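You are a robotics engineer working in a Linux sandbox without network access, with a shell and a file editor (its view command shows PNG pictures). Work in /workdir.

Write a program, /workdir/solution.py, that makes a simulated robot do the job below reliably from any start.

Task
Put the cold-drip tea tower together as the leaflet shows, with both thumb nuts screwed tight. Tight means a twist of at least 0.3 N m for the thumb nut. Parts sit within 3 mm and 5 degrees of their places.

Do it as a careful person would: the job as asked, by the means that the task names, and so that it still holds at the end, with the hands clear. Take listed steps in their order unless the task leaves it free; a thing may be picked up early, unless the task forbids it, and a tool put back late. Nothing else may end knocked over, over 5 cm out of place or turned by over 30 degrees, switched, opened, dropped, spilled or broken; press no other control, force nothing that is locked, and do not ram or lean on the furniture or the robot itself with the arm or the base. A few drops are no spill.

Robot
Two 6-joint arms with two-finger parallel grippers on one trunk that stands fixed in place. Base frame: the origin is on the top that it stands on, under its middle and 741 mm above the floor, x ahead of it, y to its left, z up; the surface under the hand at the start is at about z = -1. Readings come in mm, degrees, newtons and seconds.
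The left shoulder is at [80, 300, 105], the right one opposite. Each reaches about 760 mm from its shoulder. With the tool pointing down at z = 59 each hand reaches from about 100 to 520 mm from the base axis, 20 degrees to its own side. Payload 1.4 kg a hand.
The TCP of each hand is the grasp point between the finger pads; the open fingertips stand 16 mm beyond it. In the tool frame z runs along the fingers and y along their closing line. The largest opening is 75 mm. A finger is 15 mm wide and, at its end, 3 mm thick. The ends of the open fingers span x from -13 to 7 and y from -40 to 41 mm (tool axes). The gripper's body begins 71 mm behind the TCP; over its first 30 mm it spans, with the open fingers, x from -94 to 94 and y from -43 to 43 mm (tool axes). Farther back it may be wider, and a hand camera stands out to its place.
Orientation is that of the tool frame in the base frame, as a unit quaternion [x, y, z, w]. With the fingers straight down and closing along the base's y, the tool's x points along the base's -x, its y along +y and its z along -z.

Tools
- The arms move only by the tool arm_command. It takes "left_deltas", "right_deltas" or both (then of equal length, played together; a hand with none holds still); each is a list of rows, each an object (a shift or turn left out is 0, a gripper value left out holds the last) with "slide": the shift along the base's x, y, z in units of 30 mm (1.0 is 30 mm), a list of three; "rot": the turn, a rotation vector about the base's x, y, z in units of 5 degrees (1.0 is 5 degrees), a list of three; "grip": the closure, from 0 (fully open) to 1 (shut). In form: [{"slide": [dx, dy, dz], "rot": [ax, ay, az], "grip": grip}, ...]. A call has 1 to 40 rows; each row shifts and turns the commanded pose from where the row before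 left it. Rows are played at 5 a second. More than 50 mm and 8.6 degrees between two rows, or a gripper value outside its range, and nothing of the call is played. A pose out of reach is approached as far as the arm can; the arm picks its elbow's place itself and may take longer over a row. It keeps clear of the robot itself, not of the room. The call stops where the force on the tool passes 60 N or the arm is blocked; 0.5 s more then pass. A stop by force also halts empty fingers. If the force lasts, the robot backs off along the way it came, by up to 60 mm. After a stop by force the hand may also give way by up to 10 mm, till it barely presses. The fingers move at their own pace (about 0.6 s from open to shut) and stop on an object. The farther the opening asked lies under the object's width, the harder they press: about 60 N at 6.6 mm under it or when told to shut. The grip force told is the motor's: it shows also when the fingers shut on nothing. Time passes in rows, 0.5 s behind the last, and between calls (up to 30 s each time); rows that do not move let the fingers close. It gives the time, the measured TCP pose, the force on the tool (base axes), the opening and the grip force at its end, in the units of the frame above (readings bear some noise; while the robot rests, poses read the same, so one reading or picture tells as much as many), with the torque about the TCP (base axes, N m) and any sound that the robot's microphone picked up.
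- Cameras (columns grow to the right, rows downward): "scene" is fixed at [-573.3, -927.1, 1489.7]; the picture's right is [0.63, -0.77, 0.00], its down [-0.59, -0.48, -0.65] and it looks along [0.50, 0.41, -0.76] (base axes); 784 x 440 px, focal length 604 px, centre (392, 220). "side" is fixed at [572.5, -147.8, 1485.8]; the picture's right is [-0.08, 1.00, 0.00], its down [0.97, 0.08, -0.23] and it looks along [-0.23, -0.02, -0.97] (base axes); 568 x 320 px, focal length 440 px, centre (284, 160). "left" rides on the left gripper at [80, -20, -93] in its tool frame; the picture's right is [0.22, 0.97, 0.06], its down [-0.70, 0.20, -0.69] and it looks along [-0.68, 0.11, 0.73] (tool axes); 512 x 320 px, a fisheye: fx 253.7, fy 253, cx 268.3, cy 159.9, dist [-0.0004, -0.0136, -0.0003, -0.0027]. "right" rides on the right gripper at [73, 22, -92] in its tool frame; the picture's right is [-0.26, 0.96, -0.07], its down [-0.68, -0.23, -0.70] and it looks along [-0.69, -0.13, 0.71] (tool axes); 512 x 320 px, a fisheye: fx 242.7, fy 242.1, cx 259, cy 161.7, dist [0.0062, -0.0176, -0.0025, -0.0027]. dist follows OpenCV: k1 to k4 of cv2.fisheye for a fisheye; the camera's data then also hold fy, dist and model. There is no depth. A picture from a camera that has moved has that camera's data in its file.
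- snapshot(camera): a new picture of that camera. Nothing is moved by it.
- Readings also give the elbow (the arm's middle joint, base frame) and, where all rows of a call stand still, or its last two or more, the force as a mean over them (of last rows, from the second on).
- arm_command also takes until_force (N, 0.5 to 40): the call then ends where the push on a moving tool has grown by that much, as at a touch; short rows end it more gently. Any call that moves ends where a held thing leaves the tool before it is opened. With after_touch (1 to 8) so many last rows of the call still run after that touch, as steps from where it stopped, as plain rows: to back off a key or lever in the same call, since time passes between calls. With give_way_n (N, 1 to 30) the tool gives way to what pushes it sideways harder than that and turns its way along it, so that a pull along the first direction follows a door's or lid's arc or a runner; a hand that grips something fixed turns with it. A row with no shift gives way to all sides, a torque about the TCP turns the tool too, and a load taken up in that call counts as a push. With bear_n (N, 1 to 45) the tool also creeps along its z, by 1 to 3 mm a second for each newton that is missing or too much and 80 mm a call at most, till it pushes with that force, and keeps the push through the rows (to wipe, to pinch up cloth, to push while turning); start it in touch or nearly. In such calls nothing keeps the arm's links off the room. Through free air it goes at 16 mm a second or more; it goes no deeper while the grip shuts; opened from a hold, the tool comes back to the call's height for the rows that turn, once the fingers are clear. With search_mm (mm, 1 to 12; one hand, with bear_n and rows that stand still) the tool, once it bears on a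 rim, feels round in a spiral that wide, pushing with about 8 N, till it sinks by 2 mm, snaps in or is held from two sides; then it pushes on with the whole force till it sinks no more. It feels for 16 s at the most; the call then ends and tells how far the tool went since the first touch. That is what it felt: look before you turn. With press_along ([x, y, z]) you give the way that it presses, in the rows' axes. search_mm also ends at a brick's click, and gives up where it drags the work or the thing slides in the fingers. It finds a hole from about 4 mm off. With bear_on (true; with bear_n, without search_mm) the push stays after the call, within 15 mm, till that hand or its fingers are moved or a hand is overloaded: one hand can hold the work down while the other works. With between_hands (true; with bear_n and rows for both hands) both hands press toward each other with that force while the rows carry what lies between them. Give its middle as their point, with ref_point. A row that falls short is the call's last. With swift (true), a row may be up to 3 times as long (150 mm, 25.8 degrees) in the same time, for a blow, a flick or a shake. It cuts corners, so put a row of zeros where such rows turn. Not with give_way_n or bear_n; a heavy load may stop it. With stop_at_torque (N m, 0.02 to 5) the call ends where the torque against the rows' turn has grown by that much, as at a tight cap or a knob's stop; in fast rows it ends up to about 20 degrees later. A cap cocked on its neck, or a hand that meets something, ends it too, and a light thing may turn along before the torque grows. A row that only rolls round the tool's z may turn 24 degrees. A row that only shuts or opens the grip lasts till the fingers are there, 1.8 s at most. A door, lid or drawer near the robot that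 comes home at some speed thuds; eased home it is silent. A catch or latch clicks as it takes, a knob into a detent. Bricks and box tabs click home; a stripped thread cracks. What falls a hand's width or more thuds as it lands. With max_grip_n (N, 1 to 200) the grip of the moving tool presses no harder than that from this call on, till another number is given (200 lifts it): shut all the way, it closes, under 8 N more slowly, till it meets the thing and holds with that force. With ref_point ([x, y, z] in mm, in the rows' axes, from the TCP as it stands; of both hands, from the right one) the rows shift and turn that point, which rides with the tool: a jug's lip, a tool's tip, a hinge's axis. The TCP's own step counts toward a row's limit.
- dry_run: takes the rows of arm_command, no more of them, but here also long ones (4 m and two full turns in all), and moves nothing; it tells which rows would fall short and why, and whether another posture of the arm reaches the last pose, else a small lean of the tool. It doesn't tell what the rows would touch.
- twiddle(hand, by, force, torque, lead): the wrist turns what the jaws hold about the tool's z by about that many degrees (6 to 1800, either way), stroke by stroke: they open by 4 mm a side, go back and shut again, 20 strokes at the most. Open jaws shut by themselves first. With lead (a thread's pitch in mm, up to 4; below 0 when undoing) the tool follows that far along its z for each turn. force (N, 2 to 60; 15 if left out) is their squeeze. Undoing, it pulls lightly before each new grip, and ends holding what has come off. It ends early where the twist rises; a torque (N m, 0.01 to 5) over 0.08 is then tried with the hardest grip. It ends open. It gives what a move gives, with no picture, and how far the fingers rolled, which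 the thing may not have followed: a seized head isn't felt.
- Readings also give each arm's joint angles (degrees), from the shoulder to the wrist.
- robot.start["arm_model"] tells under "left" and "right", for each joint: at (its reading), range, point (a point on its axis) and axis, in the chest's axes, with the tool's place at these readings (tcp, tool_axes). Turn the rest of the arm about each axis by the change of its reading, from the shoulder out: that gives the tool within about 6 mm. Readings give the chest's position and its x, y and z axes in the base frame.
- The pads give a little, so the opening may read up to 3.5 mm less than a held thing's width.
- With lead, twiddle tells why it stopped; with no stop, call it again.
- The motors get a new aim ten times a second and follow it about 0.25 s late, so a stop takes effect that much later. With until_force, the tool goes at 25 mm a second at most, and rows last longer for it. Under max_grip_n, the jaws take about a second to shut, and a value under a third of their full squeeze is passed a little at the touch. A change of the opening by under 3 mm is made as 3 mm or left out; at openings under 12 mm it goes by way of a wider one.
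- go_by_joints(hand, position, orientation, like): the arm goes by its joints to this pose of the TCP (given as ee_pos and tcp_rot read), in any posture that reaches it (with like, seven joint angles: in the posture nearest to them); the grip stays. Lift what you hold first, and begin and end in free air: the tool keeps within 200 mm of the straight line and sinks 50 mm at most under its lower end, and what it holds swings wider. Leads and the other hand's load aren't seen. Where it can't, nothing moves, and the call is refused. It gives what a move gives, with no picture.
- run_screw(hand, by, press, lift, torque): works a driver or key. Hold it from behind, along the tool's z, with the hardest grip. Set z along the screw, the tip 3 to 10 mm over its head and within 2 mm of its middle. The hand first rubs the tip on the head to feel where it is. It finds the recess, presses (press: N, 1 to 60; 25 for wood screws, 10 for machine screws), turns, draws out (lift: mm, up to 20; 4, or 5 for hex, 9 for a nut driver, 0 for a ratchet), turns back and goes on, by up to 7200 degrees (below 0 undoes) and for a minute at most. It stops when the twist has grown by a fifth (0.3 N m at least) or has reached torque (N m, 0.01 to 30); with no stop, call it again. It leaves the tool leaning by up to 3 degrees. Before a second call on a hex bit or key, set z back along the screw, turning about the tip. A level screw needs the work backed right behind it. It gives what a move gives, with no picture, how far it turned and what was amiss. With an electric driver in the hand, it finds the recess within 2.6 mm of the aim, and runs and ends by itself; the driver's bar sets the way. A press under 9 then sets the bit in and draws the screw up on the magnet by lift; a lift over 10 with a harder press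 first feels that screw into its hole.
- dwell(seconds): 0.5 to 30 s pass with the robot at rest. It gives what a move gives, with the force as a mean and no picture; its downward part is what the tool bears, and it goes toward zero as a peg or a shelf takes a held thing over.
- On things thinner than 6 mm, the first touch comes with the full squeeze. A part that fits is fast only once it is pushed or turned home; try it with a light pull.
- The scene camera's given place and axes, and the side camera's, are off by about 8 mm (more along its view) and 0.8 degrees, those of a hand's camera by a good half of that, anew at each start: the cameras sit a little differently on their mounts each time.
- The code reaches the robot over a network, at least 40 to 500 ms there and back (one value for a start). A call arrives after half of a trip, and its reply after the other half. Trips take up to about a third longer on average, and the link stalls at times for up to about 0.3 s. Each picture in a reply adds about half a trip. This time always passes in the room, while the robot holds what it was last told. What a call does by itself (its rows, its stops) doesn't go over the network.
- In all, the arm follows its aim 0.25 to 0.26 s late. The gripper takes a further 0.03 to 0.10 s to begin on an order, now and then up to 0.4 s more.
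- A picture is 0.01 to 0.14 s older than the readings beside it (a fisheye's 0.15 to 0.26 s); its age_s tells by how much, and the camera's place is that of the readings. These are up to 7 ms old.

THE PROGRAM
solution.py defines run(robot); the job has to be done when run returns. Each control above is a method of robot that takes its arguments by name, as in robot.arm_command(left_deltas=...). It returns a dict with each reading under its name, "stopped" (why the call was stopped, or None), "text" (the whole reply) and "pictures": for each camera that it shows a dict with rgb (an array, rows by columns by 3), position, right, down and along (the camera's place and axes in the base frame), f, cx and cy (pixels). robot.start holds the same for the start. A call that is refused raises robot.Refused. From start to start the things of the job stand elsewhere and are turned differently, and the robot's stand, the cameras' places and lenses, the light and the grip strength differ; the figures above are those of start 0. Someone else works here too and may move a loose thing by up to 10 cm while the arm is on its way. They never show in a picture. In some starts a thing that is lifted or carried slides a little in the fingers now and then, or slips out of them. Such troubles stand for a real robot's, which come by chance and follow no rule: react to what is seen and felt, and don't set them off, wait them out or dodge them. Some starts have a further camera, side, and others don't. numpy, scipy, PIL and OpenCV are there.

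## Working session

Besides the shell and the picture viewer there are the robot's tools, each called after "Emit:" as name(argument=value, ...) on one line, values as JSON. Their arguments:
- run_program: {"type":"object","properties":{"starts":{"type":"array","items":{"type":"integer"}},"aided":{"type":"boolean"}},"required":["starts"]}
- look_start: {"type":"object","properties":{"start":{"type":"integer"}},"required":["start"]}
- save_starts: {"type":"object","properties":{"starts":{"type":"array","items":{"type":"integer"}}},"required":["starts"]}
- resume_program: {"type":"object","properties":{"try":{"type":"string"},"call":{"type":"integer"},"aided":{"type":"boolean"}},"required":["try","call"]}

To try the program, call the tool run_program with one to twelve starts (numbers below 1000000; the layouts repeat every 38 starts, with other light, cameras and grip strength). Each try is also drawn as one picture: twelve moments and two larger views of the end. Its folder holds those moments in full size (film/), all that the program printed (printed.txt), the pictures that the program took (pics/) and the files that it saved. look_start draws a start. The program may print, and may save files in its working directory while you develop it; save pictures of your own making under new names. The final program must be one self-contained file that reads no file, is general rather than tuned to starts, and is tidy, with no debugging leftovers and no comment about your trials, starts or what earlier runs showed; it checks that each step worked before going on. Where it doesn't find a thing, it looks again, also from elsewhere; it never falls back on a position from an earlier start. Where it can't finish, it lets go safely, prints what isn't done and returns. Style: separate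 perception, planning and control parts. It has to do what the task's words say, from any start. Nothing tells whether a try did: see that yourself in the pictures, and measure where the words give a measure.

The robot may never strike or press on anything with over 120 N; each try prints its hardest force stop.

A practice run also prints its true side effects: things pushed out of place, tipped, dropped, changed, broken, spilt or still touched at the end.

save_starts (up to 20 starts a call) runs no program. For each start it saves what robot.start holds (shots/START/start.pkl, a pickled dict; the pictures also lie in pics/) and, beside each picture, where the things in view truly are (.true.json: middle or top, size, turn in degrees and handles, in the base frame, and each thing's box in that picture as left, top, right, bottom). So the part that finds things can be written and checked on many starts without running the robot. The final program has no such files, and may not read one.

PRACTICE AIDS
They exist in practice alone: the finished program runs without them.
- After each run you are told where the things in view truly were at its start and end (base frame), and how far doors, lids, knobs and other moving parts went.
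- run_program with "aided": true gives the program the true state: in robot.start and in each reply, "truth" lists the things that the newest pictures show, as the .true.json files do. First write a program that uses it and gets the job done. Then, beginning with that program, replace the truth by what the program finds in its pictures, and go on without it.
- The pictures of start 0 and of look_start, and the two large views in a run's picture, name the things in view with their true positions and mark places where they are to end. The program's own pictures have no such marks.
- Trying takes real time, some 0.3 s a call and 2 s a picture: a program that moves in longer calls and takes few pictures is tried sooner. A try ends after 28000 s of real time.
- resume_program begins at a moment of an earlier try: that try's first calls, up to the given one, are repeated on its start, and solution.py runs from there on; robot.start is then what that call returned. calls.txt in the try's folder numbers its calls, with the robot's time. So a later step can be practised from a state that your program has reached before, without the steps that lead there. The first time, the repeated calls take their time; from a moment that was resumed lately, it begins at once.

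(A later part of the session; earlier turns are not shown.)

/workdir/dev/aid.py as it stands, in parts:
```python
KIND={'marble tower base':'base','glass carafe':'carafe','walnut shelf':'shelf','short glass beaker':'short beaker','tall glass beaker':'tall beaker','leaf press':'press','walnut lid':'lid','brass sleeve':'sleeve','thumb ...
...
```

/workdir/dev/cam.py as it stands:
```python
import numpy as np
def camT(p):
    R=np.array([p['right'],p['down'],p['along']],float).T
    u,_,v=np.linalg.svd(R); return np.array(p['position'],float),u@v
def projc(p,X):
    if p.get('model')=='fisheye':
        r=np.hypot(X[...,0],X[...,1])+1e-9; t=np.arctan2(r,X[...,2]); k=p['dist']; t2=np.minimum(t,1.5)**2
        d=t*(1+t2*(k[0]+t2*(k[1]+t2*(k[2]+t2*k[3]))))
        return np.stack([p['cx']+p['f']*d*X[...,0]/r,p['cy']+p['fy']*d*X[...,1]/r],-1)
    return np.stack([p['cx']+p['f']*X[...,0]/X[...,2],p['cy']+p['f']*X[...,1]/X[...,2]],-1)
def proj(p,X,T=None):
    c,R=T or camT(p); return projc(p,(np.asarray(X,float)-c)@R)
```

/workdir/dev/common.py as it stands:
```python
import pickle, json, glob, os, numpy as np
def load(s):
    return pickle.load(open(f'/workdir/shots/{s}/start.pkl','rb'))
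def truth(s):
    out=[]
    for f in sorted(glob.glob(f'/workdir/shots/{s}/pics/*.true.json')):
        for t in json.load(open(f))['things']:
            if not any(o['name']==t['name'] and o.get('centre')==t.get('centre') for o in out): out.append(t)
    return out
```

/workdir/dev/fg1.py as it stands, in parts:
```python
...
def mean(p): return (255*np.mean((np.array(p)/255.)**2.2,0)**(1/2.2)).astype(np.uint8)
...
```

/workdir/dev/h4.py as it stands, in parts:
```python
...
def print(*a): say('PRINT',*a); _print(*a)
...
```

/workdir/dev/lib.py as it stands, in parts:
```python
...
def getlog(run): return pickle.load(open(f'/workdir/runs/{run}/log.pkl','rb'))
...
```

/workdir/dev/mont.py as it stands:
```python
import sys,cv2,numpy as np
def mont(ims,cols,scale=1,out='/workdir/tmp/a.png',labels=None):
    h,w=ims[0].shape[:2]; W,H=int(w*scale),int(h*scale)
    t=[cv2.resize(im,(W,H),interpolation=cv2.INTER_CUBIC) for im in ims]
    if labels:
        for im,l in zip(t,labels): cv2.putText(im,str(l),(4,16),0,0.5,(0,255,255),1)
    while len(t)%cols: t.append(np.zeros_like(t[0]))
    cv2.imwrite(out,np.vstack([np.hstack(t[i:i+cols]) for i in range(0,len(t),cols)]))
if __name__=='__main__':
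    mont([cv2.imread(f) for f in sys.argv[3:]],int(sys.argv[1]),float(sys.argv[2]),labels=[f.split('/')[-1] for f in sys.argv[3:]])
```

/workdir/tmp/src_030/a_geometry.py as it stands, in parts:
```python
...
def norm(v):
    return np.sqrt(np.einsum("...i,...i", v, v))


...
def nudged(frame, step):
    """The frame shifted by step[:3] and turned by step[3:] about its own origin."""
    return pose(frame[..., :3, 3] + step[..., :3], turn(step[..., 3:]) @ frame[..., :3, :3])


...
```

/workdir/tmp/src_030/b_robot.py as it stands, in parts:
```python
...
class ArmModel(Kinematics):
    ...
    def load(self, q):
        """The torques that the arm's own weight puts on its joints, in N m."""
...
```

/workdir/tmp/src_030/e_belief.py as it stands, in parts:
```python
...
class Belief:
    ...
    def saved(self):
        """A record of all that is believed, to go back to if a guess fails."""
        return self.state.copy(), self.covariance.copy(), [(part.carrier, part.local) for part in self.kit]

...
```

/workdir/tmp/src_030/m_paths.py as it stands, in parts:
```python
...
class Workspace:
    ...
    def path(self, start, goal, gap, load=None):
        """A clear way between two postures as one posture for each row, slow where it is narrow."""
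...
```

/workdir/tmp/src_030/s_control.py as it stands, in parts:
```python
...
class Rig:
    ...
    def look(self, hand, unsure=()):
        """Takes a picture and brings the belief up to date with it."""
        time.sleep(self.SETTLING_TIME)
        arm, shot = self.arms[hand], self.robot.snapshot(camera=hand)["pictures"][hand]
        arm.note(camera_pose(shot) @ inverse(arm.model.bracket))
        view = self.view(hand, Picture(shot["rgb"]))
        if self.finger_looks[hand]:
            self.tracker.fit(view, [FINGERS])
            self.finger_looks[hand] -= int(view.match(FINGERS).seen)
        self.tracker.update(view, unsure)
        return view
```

Emit:
run_program(starts=[114,116,117,118,119,120,122,123,133,140,147,95], aided=true)

```text
start 114: the program ran to its end; ended at 1506 s after 832 calls; force stops 0; side effects: none; picture: runs/030_start114/film.png
truly, at the start (base frame, mm): marble tower base middle [214.0, -149.0, 120.0], turned -172.0 degrees; glass carafe middle [506.0, -166.0, 44.0], turned -103.0 degrees; walnut shelf middle [172.0, 94.0, 5.0], turned -54.0 degrees; walnut shelf middle [324.0, 52.0, 5.0], turned 91.0 degrees; short glass beaker middle [383.0, -272.0, 33.0], turned 17.0 degrees; tall glass beaker middle [388.0, -471.0, 47.0], turned 129.0 degrees; leaf press middle [274.0, -392.0, 33.0], turned -44.0 degrees; walnut lid middle [159.0, -473.0, 15.0], turned -26.0 degrees; brass sleeve middle [300.0, 281.0, 51.0], turned -92.0 degrees; brass sleeve middle [366.0, 278.0, 51.0], turned 131.0 degrees; thumb nut middle [556.0, 27.0, 11.0], turned 133.0 degrees; thumb nut middle [436.0, -20.0, 11.0], turned -104.0 degrees; peg board middle [344.0, 267.0, 13.0], turned -85.0 degrees; tea leaf carton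 middle [596.0, 313.0, 62.0], turned -76.0 degrees; leaflet middle [656.0, -470.0, 136.0], turned -92.0 degrees; ribbon carton middle [577.0, 693.0, 54.0], turned -85.0 degrees
truly, at the end (base frame, mm): marble tower base middle [215.0, -148.0, 120.0], turned -172.0 degrees; glass carafe middle [214.0, -148.0, 60.0], turned -140.0 degrees; walnut shelf middle [214.0, -148.0, 220.0], turned -172.0 degrees; walnut shelf middle [215.0, -148.0, 125.0], turned 8.0 degrees; short glass beaker middle [215.0, -148.0, 148.0], turned 77.0 degrees; tall glass beaker middle [215.0, -147.0, 257.0], turned -155.0 degrees; leaf press middle [216.0, -147.0, 168.0], turned 91.0 degrees; walnut lid middle [216.0, -147.0, 313.0], turned 147.0 degrees; brass sleeve middle [290.0, -138.0, 172.0], turned 166.0 degrees; brass sleeve middle [139.0, -158.0, 172.0], turned -9.0 degrees; thumb nut middle [139.0, -159.0, 237.0], turned -84.0 degrees; thumb nut middle [290.0, -138.0, 237.0], turned 51.0 degrees
The tower is complete.

start 116: the program ran to its end; ended at 1673 s after 769 calls; force stops 0; side effects: none; picture: runs/030_start116/film.png
truly, at the start (base frame, mm): marble tower base middle [250.0, -68.0, 120.0], turned -93.0 degrees; glass carafe middle [324.0, -478.0, 43.0], turned 116.0 degrees; walnut shelf middle [163.0, 139.0, 4.0], turned -172.0 degrees; walnut shelf middle [473.0, -111.0, 4.0], turned 3.0 degrees; short glass beaker middle [400.0, -485.0, 32.0], turned -50.0 degrees; tall glass beaker middle [451.0, -378.0, 46.0], turned 7.0 degrees; leaf press middle [308.0, -294.0, 32.0], turned -175.0 degrees; walnut lid middle [154.0, -389.0, 14.0], turned -108.0 degrees; brass sleeve middle [252.0, 310.0, 50.0], turned 121.0 degrees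; brass sleeve middle [304.0, 268.0, 50.0], turned -119.0 degrees; thumb nut middle [628.0, 72.0, 10.0], turned -73.0 degrees; thumb nut middle [347.0, 39.0, 10.0], turned 128.0 degrees; peg board middle [268.0, 306.0, 13.0], turned -121.0 degrees; tea leaf carton middle [660.0, 287.0, 62.0], turned -103.0 degrees; leaflet middle [620.0, -518.0, 134.0], turned -96.0 degrees
truly, at the end (base frame, mm): marble tower base middle [263.0, -84.0, 120.0], turned -102.0 degrees; glass carafe middle [262.0, -85.0, 60.0], turned -155.0 degrees; walnut shelf middle [263.0, -84.0, 220.0], turned 78.0 degrees; walnut shelf middle [264.0, -84.0, 125.0], turned 78.0 degrees; short glass beaker middle [263.0, -85.0, 148.0], turned -49.0 degrees; tall glass beaker middle [264.0, -83.0, 258.0], turned 71.0 degrees; leaf press middle [263.0, -84.0, 168.0], turned -156.0 degrees; walnut lid middle [263.0, -84.0, 315.0], turned 45.0 degrees; brass sleeve middle [279.0, -9.0, 172.0], turned 9.0 degrees; brass sleeve middle [247.0, -159.0, 172.0], turned 124.0 degrees; thumb nut middle [279.0, -9.0, 238.0], turned -85.0 degrees; thumb nut middle [247.0, -159.0, 238.0], turned 176.0 degrees
lower shelf: the shelf is not where it was
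The tower is complete.

start 117: the program ran to its end; ended at 1855 s after 962 calls; force stops 0; side effects: none; picture: runs/030_start117/film.png
truly, at the start (base frame, mm): marble tower base middle [248.0, 181.0, 122.0], turned -177.0 degrees; glass carafe middle [449.0, 280.0, 44.0], turned 106.0 degrees; walnut shelf middle [291.0, 352.0, 4.0], turned 53.0 degrees; walnut shelf middle [481.0, 598.0, 4.0], turned -73.0 degrees; short glass beaker middle [518.0, 138.0, 32.0], turned 158.0 degrees; tall glass beaker middle [305.0, -15.0, 47.0], turned -74.0 degrees; leaf press middle [210.0, 2.0, 32.0], turned 156.0 degrees; walnut lid middle [115.0, -137.0, 14.0], turned 142.0 degrees; brass sleeve middle [310.0, 499.0, 51.0], turned 163.0 degrees; brass sleeve middle [345.0, 499.0, 51.0], turned 62.0 degrees; thumb nut middle [583.0, 276.0, 10.0], turned 175.0 degrees; thumb nut middle [386.0, 634.0, 10.0], turned -29.0 degrees; peg board middle [334.0, 497.0, 13.0], turned -73.0 degrees; leaflet middle [592.0, -188.0, 125.0], turned -86.0 degrees; kitchen printer middle [300.0, -685.0, 59.0], turned -90.0 degrees
truly, at the end (base frame, mm): marble tower base middle [246.0, 179.0, 122.0], turned 178.0 degrees; glass carafe middle [245.0, 178.0, 60.0], turned 127.0 degrees; walnut shelf middle [246.0, 179.0, 127.0], turned -2.0 degrees; walnut shelf middle [246.0, 179.0, 224.0], turned 178.0 degrees; short glass beaker middle [247.0, 178.0, 151.0], turned 156.0 degrees; tall glass beaker middle [247.0, 178.0, 263.0], turned -17.0 degrees; leaf press middle [246.0, 179.0, 171.0], turned 147.0 degrees; walnut lid middle [248.0, 178.0, 320.0], turned -130.0 degrees; brass sleeve middle [168.0, 182.0, 175.0], turned 117.0 degrees; brass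 sleeve middle [324.0, 177.0, 175.0], turned -13.0 degrees; thumb nut middle [324.0, 176.0, 242.0], turned -88.0 degrees; thumb nut middle [168.0, 182.0, 242.0], turned -26.0 degrees; kitchen printer middle [300.0, -685.0, 59.0], turned -90.0 degrees
second thumb nut: the nut does not go in
The tower is complete.

start 118: the program ran to its end; ended at 1806 s after 746 calls; force stops 0; side effects: none; picture: runs/030_start118/film.png
truly, at the start (base frame, mm): marble tower base middle [239.0, -134.0, 115.0], turned -2.0 degrees; glass carafe middle [302.0, -517.0, 39.0], turned -10.0 degrees; walnut shelf middle [206.0, 136.0, 1.0], turned 175.0 degrees; walnut shelf middle [399.0, 87.0, 1.0], turned -93.0 degrees; short glass beaker middle [434.0, -406.0, 28.0], turned 51.0 degrees; tall glass beaker middle [218.0, -355.0, 42.0], turned 59.0 degrees; leaf press middle [514.0, -581.0, 28.0], turned 148.0 degrees; walnut lid middle [486.0, -214.0, 10.0], turned -144.0 degrees; brass sleeve middle [423.0, 256.0, 46.0], turned 165.0 degrees; brass sleeve middle [452.0, 283.0, 46.0], turned -111.0 degrees; thumb nut middle [547.0, -50.0, 6.0], turned -1.0 degrees; thumb nut middle [314.0, 21.0, 6.0], turned -82.0 degrees; peg board middle [434.0, 264.0, 9.0], turned -65.0 degrees; tea leaf carton middle [636.0, 310.0, 60.0], turned -85.0 degrees; leaflet middle [680.0, -467.0, 120.0], turned -82.0 degrees; ribbon carton middle [600.0, 689.0, 49.0], turned -85.0 degrees
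truly, at the end (base frame, mm): marble tower base middle [243.0, -132.0, 115.0], turned -4.0 degrees; glass carafe middle [242.0, -132.0, 55.0], turned -7.0 degrees; walnut shelf middle [242.0, -132.0, 120.0], turned 176.0 degrees; walnut shelf middle [243.0, -133.0, 214.0], turned 176.0 degrees; short glass beaker middle [242.0, -132.0, 143.0], turned 130.0 degrees; tall glass beaker middle [244.0, -132.0, 251.0], turned 161.0 degrees; leaf press middle [243.0, -132.0, 163.0], turned -119.0 degrees; walnut lid middle [245.0, -132.0, 307.0], turned -148.0 degrees; brass sleeve middle [168.0, -128.0, 167.0], turned 51.0 degrees; brass sleeve middle [318.0, -137.0, 167.0], turned -176.0 degrees; thumb nut middle [318.0, -137.0, 232.0], turned -45.0 degrees; thumb nut middle [167.0, -128.0, 232.0], turned 179.0 degrees
short beaker: the short beaker has shifted
first thumb nut: the left arm was stopped on its way: stopped in row 5 (left hand): the held thing left the tool; the commanded pose is now the measured one
The tower is complete.

start 119: the program ran to its end; ended at 1402 s after 759 calls; force stops 0; side effects: none; picture: runs/030_start119/film.png
truly, at the start (base frame, mm): marble tower base middle [227.0, -131.0, 109.0], turned -113.0 degrees; glass carafe middle [383.0, -330.0, 37.0], turned -98.0 degrees; walnut shelf middle [292.0, 119.0, 0.0], turned -69.0 degrees; walnut shelf middle [468.0, 9.0, 0.0], turned -45.0 degrees; short glass beaker middle [284.0, -343.0, 26.0], turned -145.0 degrees; tall glass beaker middle [461.0, -198.0, 40.0], turned 113.0 degrees; leaf press middle [209.0, -534.0, 26.0], turned 67.0 degrees; walnut lid middle [126.0, -450.0, 9.0], turned 140.0 degrees; brass sleeve middle [396.0, 281.0, 44.0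], turned -2.0 degrees; brass sleeve middle [427.0, 268.0, 44.0], turned -133.0 degrees; thumb nut middle [426.0, 190.0, 6.0], turned -71.0 degrees; thumb nut middle [396.0, -149.0, 6.0], turned -54.0 degrees; peg board middle [409.0, 278.0, 8.0], turned -104.0 degrees; leaflet middle [564.0, -507.0, 138.0], turned -96.0 degrees; tea leaf carton middle [652.0, 260.0, 57.0], turned -93.0 degrees
truly, at the end (base frame, mm): marble tower base middle [223.0, -131.0, 109.0], turned -115.0 degrees; glass carafe middle [223.0, -131.0, 52.0], turned -80.0 degrees; walnut shelf middle [224.0, -130.0, 114.0], turned -115.0 degrees; walnut shelf middle [223.0, -131.0, 204.0], turned -116.0 degrees; short glass beaker middle [223.0, -130.0, 136.0], turned -125.0 degrees; tall glass beaker middle [223.0, -131.0, 240.0], turned -171.0 degrees; leaf press middle [223.0, -129.0, 155.0], turned -138.0 degrees; walnut lid middle [223.0, -131.0, 294.0], turned -50.0 degrees; brass sleeve middle [192.0, -195.0, 159.0], turned -50.0 degrees; brass sleeve middle [254.0, -65.0, 159.0], turned 125.0 degrees; thumb nut middle [254.0, -65.0, 221.0], turned 158.0 degrees; thumb nut middle [192.0, -196.0, 221.0], turned -36.0 degrees
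The tower is complete.

start 120: the program ran to its end; ended at 1390 s after 694 calls; force stops 0; side effects: none; picture: runs/030_start120/film.png
truly, at the start (base frame, mm): marble tower base middle [249.0, -116.0, 110.0], turned 77.0 degrees; glass carafe middle [475.0, -48.0, 39.0], turned -53.0 degrees; walnut shelf middle [257.0, 138.0, 3.0], turned 107.0 degrees; walnut shelf middle [413.0, 164.0, 3.0], turned -99.0 degrees; short glass beaker middle [400.0, -292.0, 29.0], turned -95.0 degrees; tall glass beaker middle [376.0, -402.0, 42.0], turned 156.0 degrees; leaf press middle [206.0, -345.0, 29.0], turned 147.0 degrees; walnut lid middle [376.0, -167.0, 12.0], turned -66.0 degrees; brass sleeve middle [307.0, 394.0, 46.0], turned 97.0 degrees; brass sleeve middle [336.0, 366.0, 46.0], turned 19.0 degrees; thumb nut middle [231.0, 321.0, 8.0], turned -162.0 degrees; thumb nut middle [501.0, 105.0, 8.0], turned 63.0 degrees; peg board middle [325.0, 388.0, 11.0], turned -119.0 degrees; leaflet middle [641.0, -384.0, 136.0], turned -96.0 degrees; tea leaf carton middle [637.0, 357.0, 62.0], turned -88.0 degrees
truly, at the end (base frame, mm): marble tower base middle [248.0, -116.0, 110.0], turned 76.0 degrees; glass carafe middle [248.0, -117.0, 55.0], turned -22.0 degrees; walnut shelf middle [247.0, -115.0, 204.0], turned 76.0 degrees; walnut shelf middle [247.0, -116.0, 115.0], turned -104.0 degrees; short glass beaker middle [248.0, -117.0, 137.0], turned -110.0 degrees; tall glass beaker middle [248.0, -115.0, 240.0], turned -112.0 degrees; leaf press middle [248.0, -116.0, 156.0], turned -99.0 degrees; walnut lid middle [247.0, -116.0, 292.0], turned -114.0 degrees; brass sleeve middle [230.0, -185.0, 160.0], turned 44.0 degrees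; brass sleeve middle [264.0, -46.0, 160.0], turned -92.0 degrees; thumb nut middle [230.0, -185.0, 221.0], turned -155.0 degrees; thumb nut middle [265.0, -47.0, 221.0], turned 43.0 degrees
lower shelf: the shelf is not where it was
lid: the lid has slipped
The tower is complete.

start 122: the program ran to its end; ended at 1543 s after 750 calls; force stops 0; side effects: none; picture: runs/030_start122/film.png
truly, at the start (base frame, mm): marble tower base middle [302.0, -137.0, 123.0], turned -82.0 degrees; glass carafe middle [331.0, -376.0, 44.0], turned 37.0 degrees; walnut shelf middle [516.0, -82.0, 3.0], turned 45.0 degrees; walnut shelf middle [389.0, 119.0, 3.0], turned -152.0 degrees; short glass beaker middle [146.0, -87.0, 32.0], turned 23.0 degrees; tall glass beaker middle [201.0, -546.0, 47.0], turned 117.0 degrees; leaf press middle [155.0, -226.0, 32.0], turned 49.0 degrees; walnut lid middle [154.0, -380.0, 13.0], turned -23.0 degrees; brass sleeve middle [295.0, 281.0, 51.0], turned -67.0 degrees; brass sleeve middle [353.0, 257.0, 51.0], turned 133.0 degrees; thumb nut middle [256.0, -1.0, 9.0], turned -113.0 degrees; thumb nut middle [466.0, 247.0, 9.0], turned -9.0 degrees; peg board middle [328.0, 257.0, 12.0], turned -109.0 degrees; tea leaf carton middle [658.0, 289.0, 58.0], turned -93.0 degrees; leaflet middle [605.0, -501.0, 140.0], turned -90.0 degrees
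truly, at the end (base frame, mm): marble tower base middle [304.0, -134.0, 123.0], turned -82.0 degrees; glass carafe middle [305.0, -135.0, 61.0], turned 79.0 degrees; walnut shelf middle [304.0, -134.0, 128.0], turned 98.0 degrees; walnut shelf middle [304.0, -134.0, 227.0], turned -82.0 degrees; short glass beaker middle [305.0, -135.0, 152.0], turned -6.0 degrees; tall glass beaker middle [305.0, -134.0, 267.0], turned -117.0 degrees; leaf press middle [306.0, -134.0, 174.0], turned 132.0 degrees; walnut lid middle [305.0, -133.0, 325.0], turned 40.0 degrees; brass sleeve middle [315.0, -213.0, 178.0], turned -94.0 degrees; brass sleeve middle [294.0, -56.0, 178.0], turned 119.0 degrees; thumb nut middle [315.0, -213.0, 246.0], turned 91.0 degrees; thumb nut middle [293.0, -56.0, 246.0], turned 79.0 degrees
upper shelf: the shelf has slipped
lid: the right arm was stopped on its way: stopped in row 9 (right hand): the held thing left the tool; the commanded pose is now the measured one
The tower is complete.

start 123: the program ran to its end; ended at 1298 s after 668 calls; force stops 0; side effects: none; picture: runs/030_start123/film.png
truly, at the start (base frame, mm): marble tower base middle [268.0, 66.0, 115.0], turned -112.0 degrees; glass carafe middle [374.0, -240.0, 42.0], turned -147.0 degrees; walnut shelf middle [204.0, 362.0, 5.0], turned -78.0 degrees; walnut shelf middle [364.0, 451.0, 5.0], turned -66.0 degrees; short glass beaker middle [464.0, 107.0, 31.0], turned 132.0 degrees; tall glass beaker middle [431.0, -96.0, 45.0], turned -75.0 degrees; leaf press middle [472.0, 244.0, 31.0], turned -150.0 degrees; walnut lid middle [161.0, -142.0, 14.0], turned 44.0 degrees; brass sleeve middle [238.0, 596.0, 49.0], turned -69.0 degrees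; brass sleeve middle [312.0, 561.0, 49.0], turned 71.0 degrees; thumb nut middle [386.0, 256.0, 11.0], turned 158.0 degrees; thumb nut middle [509.0, 432.0, 11.0], turned -170.0 degrees; leaflet middle [627.0, -239.0, 133.0], turned -94.0 degrees; peg board middle [288.0, 579.0, 13.0], turned -92.0 degrees; tea leaf carton middle [691.0, 561.0, 66.0], turned -93.0 degrees; kitchen printer middle [242.0, -698.0, 60.0], turned -94.0 degrees
truly, at the end (base frame, mm): marble tower base middle [273.0, 76.0, 115.0], turned -126.0 degrees; glass carafe middle [273.0, 75.0, 58.0], turned -119.0 degrees; walnut shelf middle [273.0, 76.0, 211.0], turned -126.0 degrees; walnut shelf middle [273.0, 75.0, 120.0], turned -126.0 degrees; short glass beaker middle [273.0, 75.0, 142.0], turned 169.0 degrees; tall glass beaker middle [273.0, 76.0, 247.0], turned -20.0 degrees; leaf press middle [273.0, 73.0, 161.0], turned -178.0 degrees; walnut lid middle [273.0, 76.0, 301.0], turned 76.0 degrees; brass sleeve middle [315.0, 135.0, 165.0], turned 136.0 degrees; brass sleeve middle [230.0, 17.0, 165.0], turned -82.0 degrees; thumb nut middle [231.0, 17.0, 228.0], turned 113.0 degrees; thumb nut middle [316.0, 135.0, 228.0], turned 149.0 degrees; kitchen printer middle [242.0, -698.0, 60.0], turned -94.0 degrees; peg board middle [288.0, 579.0, 13.0], turned -92.0 degrees
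upper shelf: the shelf has slipped
The tower is complete.

start 133: the program ran to its end; ended at 1687 s after 831 calls; force stops 0; side effects: none; picture: runs/030_start133/film.png
truly, at the start (base frame, mm): marble tower base middle [517.0, 13.0, 125.0], turned -163.0 degrees; glass carafe middle [207.0, 31.0, 45.0], turned 28.0 degrees; walnut shelf middle [219.0, 214.0, 4.0], turned -5.0 degrees; walnut shelf middle [423.0, 214.0, 4.0], turned -112.0 degrees; short glass beaker middle [344.0, -459.0, 33.0], turned -136.0 degrees; tall glass beaker middle [261.0, -69.0, 48.0], turned 27.0 degrees; leaf press middle [275.0, -439.0, 33.0], turned 150.0 degrees; walnut lid middle [375.0, -288.0, 14.0], turned -114.0 degrees; brass sleeve middle [305.0, 401.0, 52.0], turned -24.0 degrees; brass sleeve middle [402.0, 403.0, 52.0], turned -102.0 degrees; thumb nut middle [537.0, 343.0, 10.0], turned -136.0 degrees; thumb nut middle [291.0, 47.0, 10.0], turned -70.0 degrees; peg board middle [350.0, 399.0, 13.0], turned -76.0 degrees; leaflet middle [563.0, -415.0, 131.0], turned -98.0 degrees; tea leaf carton middle [694.0, 412.0, 62.0], turned -98.0 degrees
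truly, at the end (base frame, mm): marble tower base middle [406.0, 24.0, 125.0], turned -162.0 degrees; glass carafe middle [407.0, 25.0, 62.0], turned 39.0 degrees; walnut shelf middle [406.0, 24.0, 231.0], turned 19.0 degrees; walnut shelf middle [407.0, 24.0, 130.0], turned -162.0 degrees; short glass beaker middle [407.0, 24.0, 155.0], turned -50.0 degrees; tall glass beaker middle [407.0, 24.0, 270.0], turned 37.0 degrees; leaf press middle [407.0, 23.0, 176.0], turned -50.0 degrees; walnut lid middle [407.0, 23.0, 330.0], turned -96.0 degrees; brass sleeve middle [482.0, 50.0, 181.0], turned -33.0 degrees; brass sleeve middle [330.0, -1.0, 181.0], turned 137.0 degrees; thumb nut middle [482.0, 49.0, 249.0], turned 74.0 degrees; thumb nut middle [330.0, -1.0, 249.0], turned -169.0 degrees
lower shelf: the shelf is not where it was
The tower is complete.

start 140: the program ran to its end; ended at 1426 s after 719 calls; force stops 0; side effects: none; picture: runs/030_start140/film.png
truly, at the start (base frame, mm): marble tower base middle [258.0, 19.0, 118.0], turned 13.0 degrees; glass carafe middle [439.0, -170.0, 43.0], turned 144.0 degrees; walnut shelf middle [207.0, 251.0, 4.0], turned -127.0 degrees; walnut shelf middle [502.0, -58.0, 4.0], turned -25.0 degrees; short glass beaker middle [314.0, -159.0, 31.0], turned -54.0 degrees; tall glass beaker middle [447.0, -357.0, 45.0], turned -156.0 degrees; leaf press middle [208.0, -125.0, 31.0], turned 174.0 degrees; walnut lid middle [417.0, -245.0, 14.0], turned -96.0 degrees; brass sleeve middle [278.0, 455.0, 49.0], turned -9.0 degrees; brass sleeve middle [332.0, 462.0, 49.0], turned 61.0 degrees; thumb nut middle [553.0, 385.0, 9.0], turned 156.0 degrees; thumb nut middle [595.0, 258.0,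 9.0], turned -115.0 degrees; peg board middle [325.0, 451.0, 12.0], turned -76.0 degrees; leaflet middle [626.0, -389.0, 121.0], turned -96.0 degrees; tea leaf carton middle [698.0, 449.0, 59.0], turned -90.0 degrees
truly, at the end (base frame, mm): marble tower base middle [259.0, 19.0, 118.0], turned 13.0 degrees; glass carafe middle [258.0, 18.0, 59.0], turned 142.0 degrees; walnut shelf middle [259.0, 19.0, 218.0], turned -167.0 degrees; walnut shelf middle [258.0, 19.0, 123.0], turned 13.0 degrees; short glass beaker middle [258.0, 19.0, 147.0], turned -18.0 degrees; tall glass beaker middle [259.0, 19.0, 256.0], turned -90.0 degrees; leaf press middle [259.0, 20.0, 167.0], turned 180.0 degrees; walnut lid middle [260.0, 19.0, 312.0], turned -30.0 degrees; brass sleeve middle [185.0, 2.0, 171.0], turned -152.0 degrees; brass sleeve middle [332.0, 37.0, 171.0], turned 23.0 degrees; thumb nut middle [185.0, 2.0, 236.0], turned -68.0 degrees; thumb nut middle [333.0, 36.0, 236.0], turned -18.0 degrees
The tower is complete.

start 147: the program ran to its end; ended at 1474 s after 662 calls; force stops 0; side effects: none; picture: runs/030_start147/film.png
truly, at the start (base frame, mm): marble tower base middle [400.0, 46.0, 101.0], turned -83.0 degrees; glass carafe middle [239.0, 42.0, 32.0], turned 91.0 degrees; walnut shelf middle [301.0, 269.0, -4.0], turned -88.0 degrees; walnut shelf middle [397.0, 315.0, -4.0], turned -94.0 degrees; short glass beaker middle [89.0, -170.0, 21.0], turned 21.0 degrees; tall glass beaker middle [446.0, -154.0, 34.0], turned 68.0 degrees; leaf press middle [245.0, -358.0, 21.0], turned -173.0 degrees; walnut lid middle [265.0, -95.0, 5.0], turned -108.0 degrees; brass sleeve middle [376.0, 473.0, 38.0], turned 99.0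 degrees; brass sleeve middle [422.0, 446.0, 38.0], turned 67.0 degrees; thumb nut middle [576.0, 333.0, 1.0], turned -138.0 degrees; thumb nut middle [189.0, 258.0, 1.0], turned 104.0 degrees; peg board middle [410.0, 456.0, 3.0], turned -96.0 degrees; leaflet middle [651.0, -279.0, 134.0], turned -83.0 degrees; tea leaf carton middle [608.0, 532.0, 51.0], turned -85.0 degrees
truly, at the end (base frame, mm): marble tower base middle [396.0, 57.0, 101.0], turned -89.0 degrees; glass carafe middle [395.0, 57.0, 46.0], turned 145.0 degrees; walnut shelf middle [395.0, 57.0, 106.0], turned -89.0 degrees; walnut shelf middle [396.0, 56.0, 194.0], turned -88.0 degrees; short glass beaker middle [395.0, 57.0, 127.0], turned 140.0 degrees; tall glass beaker middle [395.0, 56.0, 228.0], turned 103.0 degrees; leaf press middle [395.0, 58.0, 146.0], turned -75.0 degrees; walnut lid middle [395.0, 57.0, 280.0], turned -85.0 degrees; brass sleeve middle [398.0, -13.0, 150.0], turned 46.0 degrees; brass sleeve middle [394.0, 126.0, 150.0], turned 35.0 degrees; thumb nut middle [394.0, 127.0, 210.0], turned -52.0 degrees; thumb nut middle [397.0, -13.0, 210.0], turned -146.0 degrees
The tower is complete.

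start 95: the program ran to its end; ended at 1652 s after 867 calls; force stops 0; side effects: none; picture: runs/030_start95/film.png
truly, at the start (base frame, mm): marble tower base middle [517.0, 13.0, 125.0], turned -163.0 degrees; glass carafe middle [207.0, 31.0, 45.0], turned 28.0 degrees; walnut shelf middle [219.0, 214.0, 4.0], turned -5.0 degrees; walnut shelf middle [423.0, 214.0, 4.0], turned -112.0 degrees; short glass beaker middle [344.0, -459.0, 33.0], turned -136.0 degrees; tall glass beaker middle [261.0, -69.0, 48.0], turned 27.0 degrees; leaf press middle [275.0, -439.0, 33.0], turned 150.0 degrees; walnut lid middle [375.0, -288.0, 14.0], turned -114.0 degrees; brass sleeve middle [305.0, 401.0, 52.0], turned -24.0 degrees; brass sleeve middle [402.0, 403.0, 52.0], turned -102.0 degrees; thumb nut middle [537.0, 343.0, 10.0], turned -136.0 degrees; thumb nut middle [291.0, 47.0, 10.0], turned -70.0 degrees; peg board middle [350.0, 399.0, 13.0], turned -76.0 degrees; leaflet middle [563.0, -415.0, 131.0], turned -98.0 degrees; tea leaf carton middle [694.0, 412.0, 62.0], turned -98.0 degrees
truly, at the end (base frame, mm): marble tower base middle [416.0, 47.0, 125.0], turned -176.0 degrees; glass carafe middle [417.0, 48.0, 62.0], turned 58.0 degrees; walnut shelf middle [416.0, 47.0, 231.0], turned -177.0 degrees; walnut shelf middle [417.0, 46.0, 130.0], turned -177.0 degrees; short glass beaker middle [418.0, 46.0, 155.0], turned -73.0 degrees; tall glass beaker middle [416.0, 46.0, 270.0], turned 45.0 degrees; leaf press middle [419.0, 46.0, 176.0], turned -73.0 degrees; walnut lid middle [417.0, 47.0, 330.0], turned -88.0 degrees; brass sleeve middle [497.0, 51.0, 181.0], turned -141.0 degrees; brass sleeve middle [335.0, 42.0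, 181.0], turned 137.0 degrees; thumb nut middle [496.0, 52.0, 249.0], turned 64.0 degrees; thumb nut middle [336.0, 42.0, 249.0], turned 133.0 degrees
upper shelf: the shelf cannot be put in place as it is held
The tower is complete.
```

```bash
cd /workdir/dev && ls ../runs/030_start95 | head -30; cat > v6.py <<'E'
from lib import *
runs=[os.path.basename(r) for r in sorted(glob.glob('/workdir/runs/0[23][890]_start*')) if os.path.isdir(r) and r[14:17] in('028','029','030')]
R=collections.defaultdict(list)
for run in runs:
    if 'complete' not in open(f'../runs/{run}/notes.txt').read(): continue
    L=getlog(run); n=[i for i in range(len(L)) if 'rec' in L[i][2]][-1]; T={}
    for o in [e[2] for e in L[n-6:]]:
        for t in o.get('truth',[]): T[KIND.get(t['name'])]=t
    if 'base' not in T: print(run,'nobase'); continue
    c=np.array(T['base']['centre'][:2]); s=''
    for k in ('carafe','shelf','short beaker','press','tall beaker','lid'):
        if k in T: d=norm(np.array(T[k]['centre'][:2])-c); R[k].append(d); s+=' %s %.1f%s'%(k[:5],d,'/%d°'%T[k]['tilt'] if T[k].get('tilt') else '')
    print(run,s)
for k,v in R.items(): print(k,len(v),np.mean(v).round(1),np.max(v).round(1))
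E
python v6.py
```

```text
calls.txt
ck_0.pkl
ck_1.pkl
ck_10.pkl
ck_2.pkl
ck_3.pkl
ck_4.pkl
ck_5.pkl
ck_6.pkl
ck_7.pkl
ck_8.pkl
ck_9.pkl
film
film.png
log.pkl
notes.txt
pics
printed.txt
rgb
solution.py
028_start52  caraf 1.4 shelf 1.0 short 2.0 press 2.2 tall  1.0 lid 0.0
028_start53  caraf 1.0 shelf 0.0 short 1.4 press 2.2 tall  0.0 lid 0.0
028_start54  caraf 1.4 shelf 0.0 short 1.0 press 1.4 tall  1.4 lid 1.0
028_start55  caraf 1.0 shelf 1.0 short 1.0 press 1.0 tall  0.0 lid 1.0
028_start56  caraf 1.0 shelf 1.0 short 1.0 press 2.0 tall  1.0 lid 1.0
028_start58  caraf 0.0 shelf 1.0 short 1.0 press 2.0 tall  1.4 lid 1.0
028_start59  caraf 1.0 shelf 1.0 short 1.0 press 1.4 tall  1.0 lid 1.4
028_start60  caraf 1.4 shelf 1.0 short 0.0 press 1.4 tall  0.0 lid 1.4
028_start61  caraf 1.0 shelf 1.0 short 1.0 press 1.0 tall  1.0 lid 2.0
028_start62  caraf 1.0 shelf 0.0 short 0.0 press 1.4 tall  1.0 lid 1.0
028_start63  caraf 1.4 shelf 1.0 short 0.0 press 1.0 tall  0.0 lid 1.4
029_start45  caraf 1.0 shelf 1.0 short 2.2 press 3.0 tall  1.4 lid 1.0
029_start65  caraf 1.4 shelf 0.0 short 0.0 press 2.0 tall  1.0 lid 1.4
029_start66  caraf 1.0 shelf 1.4 short 1.0 press 2.0 tall  1.4 lid 1.0
029_start67  caraf 1.4 shelf 1.0 short 0.0 press 1.4 tall  0.0 lid 0.0
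029_start68  caraf 1.0 shelf 1.0 short 1.4 press 2.8 tall  1.0 lid 2.0
029_start69  caraf 1.4 shelf 1.0 short 0.0 press 0.0 tall  0.0 lid 0.0
029_start70  caraf 1.0 shelf 0.0 short 1.0 press 0.0 tall  2.2 lid 1.4
029_start73  caraf 1.0 shelf 1.0 short 2.0 press 2.2 tall  1.0 lid 1.0
029_start74  caraf 2.0 shelf 1.0 short 1.0 press 2.2 tall  0.0 lid 1.0
029_start75  caraf 1.0 shelf 0.0 short 1.0 press 2.0 tall  1.0 lid 1.0
029_start77  caraf 1.4 shelf 0.0 short 1.4 press 2.2 tall  1.0 lid 1.0
030_start114  caraf 1.0 shelf 0.0 short 0.0 press 1.4 tall  1.0 lid 1.4
030_start116  caraf 1.4 shelf 1.0 short 1.0 press 0.0 tall  1.4 lid 0.0
030_start117  caraf 1.4 shelf 0.0 short 1.4 press 0.0 tall  1.4 lid 2.2
030_start118  caraf 1.0 shelf 1.0 short 1.0 press 0.0 tall  1.0 lid 2.0
030_start119  caraf 0.0 shelf 0.0 short 1.0 press 2.0 tall  0.0 lid 0.0
030_start120  caraf 1.0 shelf 1.0 short 1.0 press 0.0 tall  1.0 lid 1.0
030_start122  caraf 1.4 shelf 0.0 short 1.4 press 2.0 tall  1.0 lid 1.4
030_start123  caraf 1.0 shelf 1.0 short 1.0 press 3.0 tall  0.0 lid 0.0
030_start133  caraf 1.4 shelf 1.0 short 1.0 press 1.4 tall  1.0 lid 1.4
030_start140  caraf 1.4 shelf 1.0 short 1.0 press 1.0 tall  0.0 lid 1.0
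030_start147  caraf 1.0 shelf 1.0 short 1.0 press 1.4 tall  1.4 lid 1.0
030_start95  caraf 1.4 shelf 1.4 short 2.2 press 3.2 tall  1.0 lid 1.0
carafe 34 1.1 2.0
shelf 34 0.7 1.4
short beaker 34 1.0 2.2
press 34 1.5 3.2
tall beaker 34 0.8 2.2
lid 34 1.0 2.2
```

View /workdir/runs/030_start95/film.png

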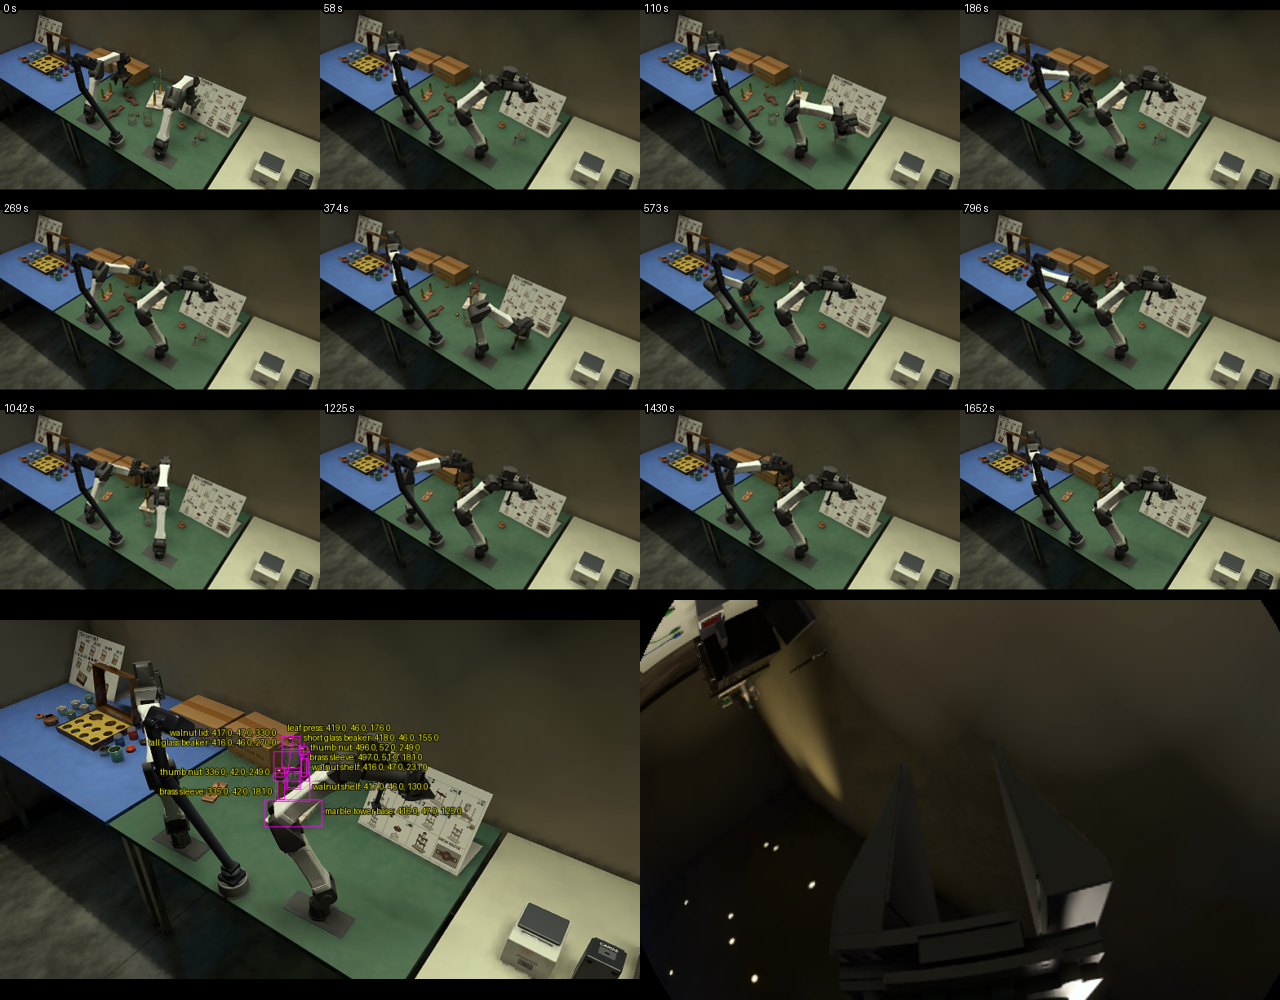

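```bash
cd /workdir/dev && cat > v7.py <<'E'
from lib import *
np.set_printoptions(precision=1,floatmode='fixed',sign=' ')
runs=sys.argv[1:]
for run in runs:
    L=getlog(run); cks=[pickle.load(open(f'../runs/{run}/ck_{i}.pkl','rb'))['n'] for i in range(11)]+[len(L)]
    print(run)
    for k in ('shelf','short beaker','press'):
        s=''
        for a,c in ((2,3),(3,4),(4,5),(5,7),(7,8),(8,9),(9,11)):
            D=[]
            for e in L[cks[a]:cks[c]]:
                if e[0]!='snapshot': continue
                T=e[2].get('truth',[]); B=[t for t in T if KIND.get(t['name'])=='base']; P=[t for t in T if KIND.get(t['name'])==k and 100<t['centre'][2]<180]
                if B and P: D.append(np.subtract(P[0]['centre'][:2],B[0]['centre'][:2]))
            D=[d for d in D if norm(d)<6]
            s+=' %s'%np.mean(D,0) if D else ' '*12
        n=[i for i in range(len(L)) if 'rec' in L[i][2]]; bs=''
        for m in (cks[4],cks[7],len(L)):
            d=L[[i for i in n if i<=m][-1]][2]['rec']; i=[i for i,p in enumerate(d['parts']) if p[0]==k and p[1]==0 and p[2][2,3]<160][0]; bs+=' %.1f'%norm(nudged(d['parts'][i][2],d['state'][62+6*i:68+6*i])[:2,3])
        print('  %-6s'%k[:5],s,'believed',bs)
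E
python v7.py 030_start95 030_start123 029_start45 029_start68 029_start73 029_start74 029_start77 028_start52 028_start53; grep -n '"press"\|"short beaker"\|def beaker\|def shelf' -A3 ../src/c_kit.py | head -60; python - <<'E'
import pickle
L=pickle.load(open('/workdir/runs/030_start95/log.pkl','rb'))
for t in L[-3][2]['truth'][:8]: print(t)
E
```

```text
030_start95
  shelf   [ 0.0  0.0] [ 0.0  0.0] [ 0.0  0.0] [ 0.3  0.0] [ 0.9 -0.2] [ 0.6 -0.2] [ 1.0 -1.0] believed  0.5 0.2 0.3
  short   [ 0.2 -0.2] [ 0.6  0.7] [ 0.0  1.0] [ 0.7  0.7] [ 1.7  0.0] [ 1.3 -0.2] [ 2.0 -1.0] believed  1.9 1.6 1.5
  press               [ 0.0  0.2] [ 1.0  2.0] [ 1.7  1.7] [ 2.5  1.0] [ 2.8 -0.1] [ 3.0 -1.0] believed  0.5 2.0 2.1
030_start123
  shelf   [ 0.8 -0.1] [ 0.3 -0.8] [ 1.0  0.0] [ 0.9  0.0] [ 0.3 -0.5] [ 0.1 -0.7] [ 0.0 -1.0] believed  0.6 0.6 0.4
  short   [ 0.0 -0.7] [ 0.0 -1.0] [ 0.0 -1.0] [ 0.0 -1.0] [-0.2 -0.9] [-0.4 -1.4] [ 0.0 -1.0] believed  1.5 1.1 0.8
  press               [ 1.0 -0.7] [ 1.0 -2.0] [ 1.0 -2.0] [ 0.5 -2.2] [-0.2 -2.6] [ 0.0 -3.0] believed  0.9 1.4 1.6
029_start45
  shelf   [ 0.0  0.8] [ 0.0  0.0] [ 0.0  0.0] [-0.1  0.6] [-0.2  0.8] [-0.5  0.5] [-1.0  1.0] believed  0.3 0.4 0.5
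  short   [ 0.5  0.2] [ 0.0  0.8] [ 0.0  0.0] [-0.7  0.7] [-0.6  1.3] [-0.5  1.1] [-1.0  2.0] believed  0.8 0.9 1.1
  press               [ 0.3 -0.3] [ 1.0  1.0] [ 0.3  2.3] [-0.3  2.7] [-0.2  2.1] [ 0.0  3.0] believed  0.5 1.5 1.8
029_start68
  shelf   [ 0.0  1.0] [ 0.0  0.9] [ 0.0  0.0] [ 0.0  0.0] [ 0.4 -0.5] [ 0.2 -0.2] [ 1.0  0.0] believed  0.5 0.5 0.5
  short   [ 0.0  1.7] [ 0.1  1.5] [ 1.0 -1.0] [ 1.0 -1.0] [ 0.8 -1.2] [ 0.2 -1.0] [ 1.0 -1.0] believed  0.9 0.7 0.9
  press               [-0.5 -0.2] [ 1.0 -1.0] [ 1.0 -1.0] [ 1.3 -1.8] [ 1.1 -1.9] [ 2.0 -2.0] believed  1.1 2.0 2.2
029_start73
  shelf   [ 0.0  0.2] [ 0.0  0.9] [ 0.0  0.0] [ 0.0  0.0] [ 0.5  0.3] [ 1.0  0.0] [ 1.0  0.0] believed  0.4 0.4 0.4
  short   [-0.5  0.2] [ 1.0  0.0] [ 1.0  0.0] [ 1.0  0.0] [ 1.2 -0.2] [ 1.7 -0.3] [ 2.0  0.0] believed  1.2 1.1 1.1
  press               [ 0.3 -0.3] [ 1.0 -2.0] [ 1.0 -2.0] [ 1.4 -1.6] [ 2.0 -1.5] [ 2.0 -1.0] believed  0.8 2.3 2.4
029_start74
  shelf   [-1.0  0.0] [-1.0  0.0] [-1.0  0.0] [-1.0  0.0] [-1.0  0.9] [-1.0  1.0] [-1.0  1.0] believed  0.8 0.8 0.8
  short   [-0.3  0.0] [-0.9  0.1] [ 0.0  1.0] [ 0.0  1.0] [ 0.0  1.1] [ 0.0  1.0] [ 0.0  1.0] believed  0.5 0.6 0.6
  press               [ 0.3  0.7] [ 1.0  2.0] [ 1.0  2.0] [ 1.0  2.0] [ 1.0  2.0] [ 1.0  2.0] believed  0.4 1.6 1.8
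029_start77
  shelf   [ 0.1  0.1] [ 1.0  1.0] [ 1.0  1.0] [ 1.0  0.1] [ 0.7  0.2] [ 0.4  0.5] [ 1.0  0.0] believed  0.5 0.6 0.6
  short   [ 0.3  0.3] [ 1.0  1.0] [ 1.0  1.0] [ 1.0  1.0] [ 1.0  1.1] [ 1.0  1.0] [ 1.0  1.0] believed  0.9 1.1 1.2
  press               [ 0.7  1.0] [ 2.0  2.0] [ 2.0  2.0] [ 1.2  2.1] [ 0.4  2.2] [ 1.0  2.0] believed  0.8 2.3 2.2
028_start52
  shelf   [ 0.1  0.0] [ 1.0  0.1] [ 1.0  0.0] [ 1.0  0.0] [ 0.2  0.3] [ 0.6  0.0] [ 1.0  0.0] believed  0.3 0.3 0.3
  short   [ 1.2  0.2] [ 1.7  0.2] [ 1.0  0.0] [ 1.0  0.0] [ 1.0  0.3] [ 1.4  0.0] [ 2.0  0.0] believed  0.8 0.6 0.7
  press               [ 0.7  0.0] [ 1.0 -1.0] [ 1.0 -1.0] [ 1.0 -0.7] [ 1.7 -1.0] [ 2.0 -1.0] believed  0.5 1.2 1.3
028_start53
  shelf   [ 0.8  0.0] [ 0.0  0.0] [ 0.0  0.0] [ 0.0  0.0] [ 0.0 -0.2] [ 0.7  0.0] [ 0.0  0.0] believed  0.6 0.4 0.4
  short   [ 0.0  0.3] [ 0.0  1.0] [ 0.0  1.0] [ 0.0  1.0] [ 0.0  0.7] [ 0.8  1.0] [ 1.0  1.0] believed  0.8 1.1 1.0
  press               [ 0.3  0.7] [ 1.0  2.0] [ 1.0  2.0] [ 0.7  1.8] [ 0.8  2.0] [ 1.0  2.0] believed  0.7 1.6 1.7
189:def shelf_shape():
190-    top = SHELF_THICKNESS - 0.1
191-    shape = Shape(93, SHELF_THICKNESS)
192-    shape.plate(mirrored(line((91.8, 0), (91.8, 6.8)), arc(10, 0, 90, (81.8, 6.8)),
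--
204:def beaker_shape(radius, height):
205-    foot = [(0, 0), (14.4, 0), (15.9, 3), (15.8, BEAKER_FOOT), (0, BEAKER_FOOT)]
206-    shape = Shape(radius, height).lathe(foot, BRASS, (3,))
207-    shape.ring(radius - 0.3, BEAKER_FOOT + 2.7).ring(radius - 1.1, height + 0.1)
--
250:          "carafe": carafe_shape(), "short beaker": beaker_shape(25, 66),
251:          "tall beaker": beaker_shape(29, 94), "press": press_shape(), "lid": lid_shape(),
252-          "sleeve": sleeve_shape(), "nut": nut_shape()}
253-# The share of each kind's edges that a picture shows clearly; glass and polished metal show fewer.
254:CLARITY = {"base": 0.85, "shelf": 0.87, "board": 0.82, "carafe": 0.62, "short beaker": 0.65,
255:           "tall beaker": 0.68, "press": 0.75, "lid": 0.72, "sleeve": 0.79, "nut": 0.75}
256-# Pairs of profile points (radius, z) on which a part can rest when it has fallen over.
257:SIDES = {"carafe": [(28.5, 0, 28.5, 50)], "sleeve": [(9, 0, 9, 82)], "press": [(20.2, 5.3, 7, 65)],
258:         "short beaker": [(25.5, 18, 25, 66), (14.4, 0, 25.5, 18)],
259-         "tall beaker": [(29.5, 18, 29, 94), (14.4, 0, 29.5, 18)],
260-         "nut": [(13.5, 5, 13.5, 16), (8.9, 0, 13.8, 5), (13.8, 16, 7.5, 23), (7.5, 23, 0, 23)]}
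261-
{'name': 'marble tower base', 'centre': [416.0, 47.0, 125.0], 'size': [225.0, 128.0, 254.0], 'yaw': -176.0, 'tilt': 0, 'foot_top_z': [-2.0, 252.0]}
{'name': 'glass carafe', 'centre': [417.0, 48.0, 62.0], 'size': [61.0, 61.0, 94.0], 'yaw': 58.0, 'tilt': 0, 'foot_top_z': [15.0, 109.0]}
{'name': 'walnut shelf', 'centre': [416.0, 47.0, 231.0], 'size': [197.0, 79.0, 13.0], 'yaw': -177.0, 'tilt': 0, 'foot_top_z': [224.0, 237.0]}
{'name': 'walnut shelf', 'centre': [417.0, 46.0, 130.0], 'size': [197.0, 79.0, 13.0], 'yaw': -177.0, 'tilt': 0, 'foot_top_z': [124.0, 137.0]}
{'name': 'short glass beaker', 'centre': [418.0, 46.0, 155.0], 'size': [53.0, 53.0, 71.0], 'yaw': -73.0, 'tilt': 0, 'foot_top_z': [120.0, 190.0]}
{'name': 'tall glass beaker', 'centre': [416.0, 46.0, 270.0], 'size': [62.0, 62.0, 101.0], 'yaw': 45.0, 'tilt': 0, 'foot_top_z': [220.0, 321.0]}
{'name': 'leaf press', 'centre': [419.0, 46.0, 176.0], 'size': [43.0, 43.0, 71.0], 'yaw': -73.0, 'tilt': 0, 'foot_top_z': [141.0, 212.0]}
{'name': 'walnut lid', 'centre': [417.0, 47.0, 330.0], 'size': [63.0, 63.0, 33.0], 'yaw': -88.0, 'tilt': 0, 'foot_top_z': [313.0, 346.0]}
```

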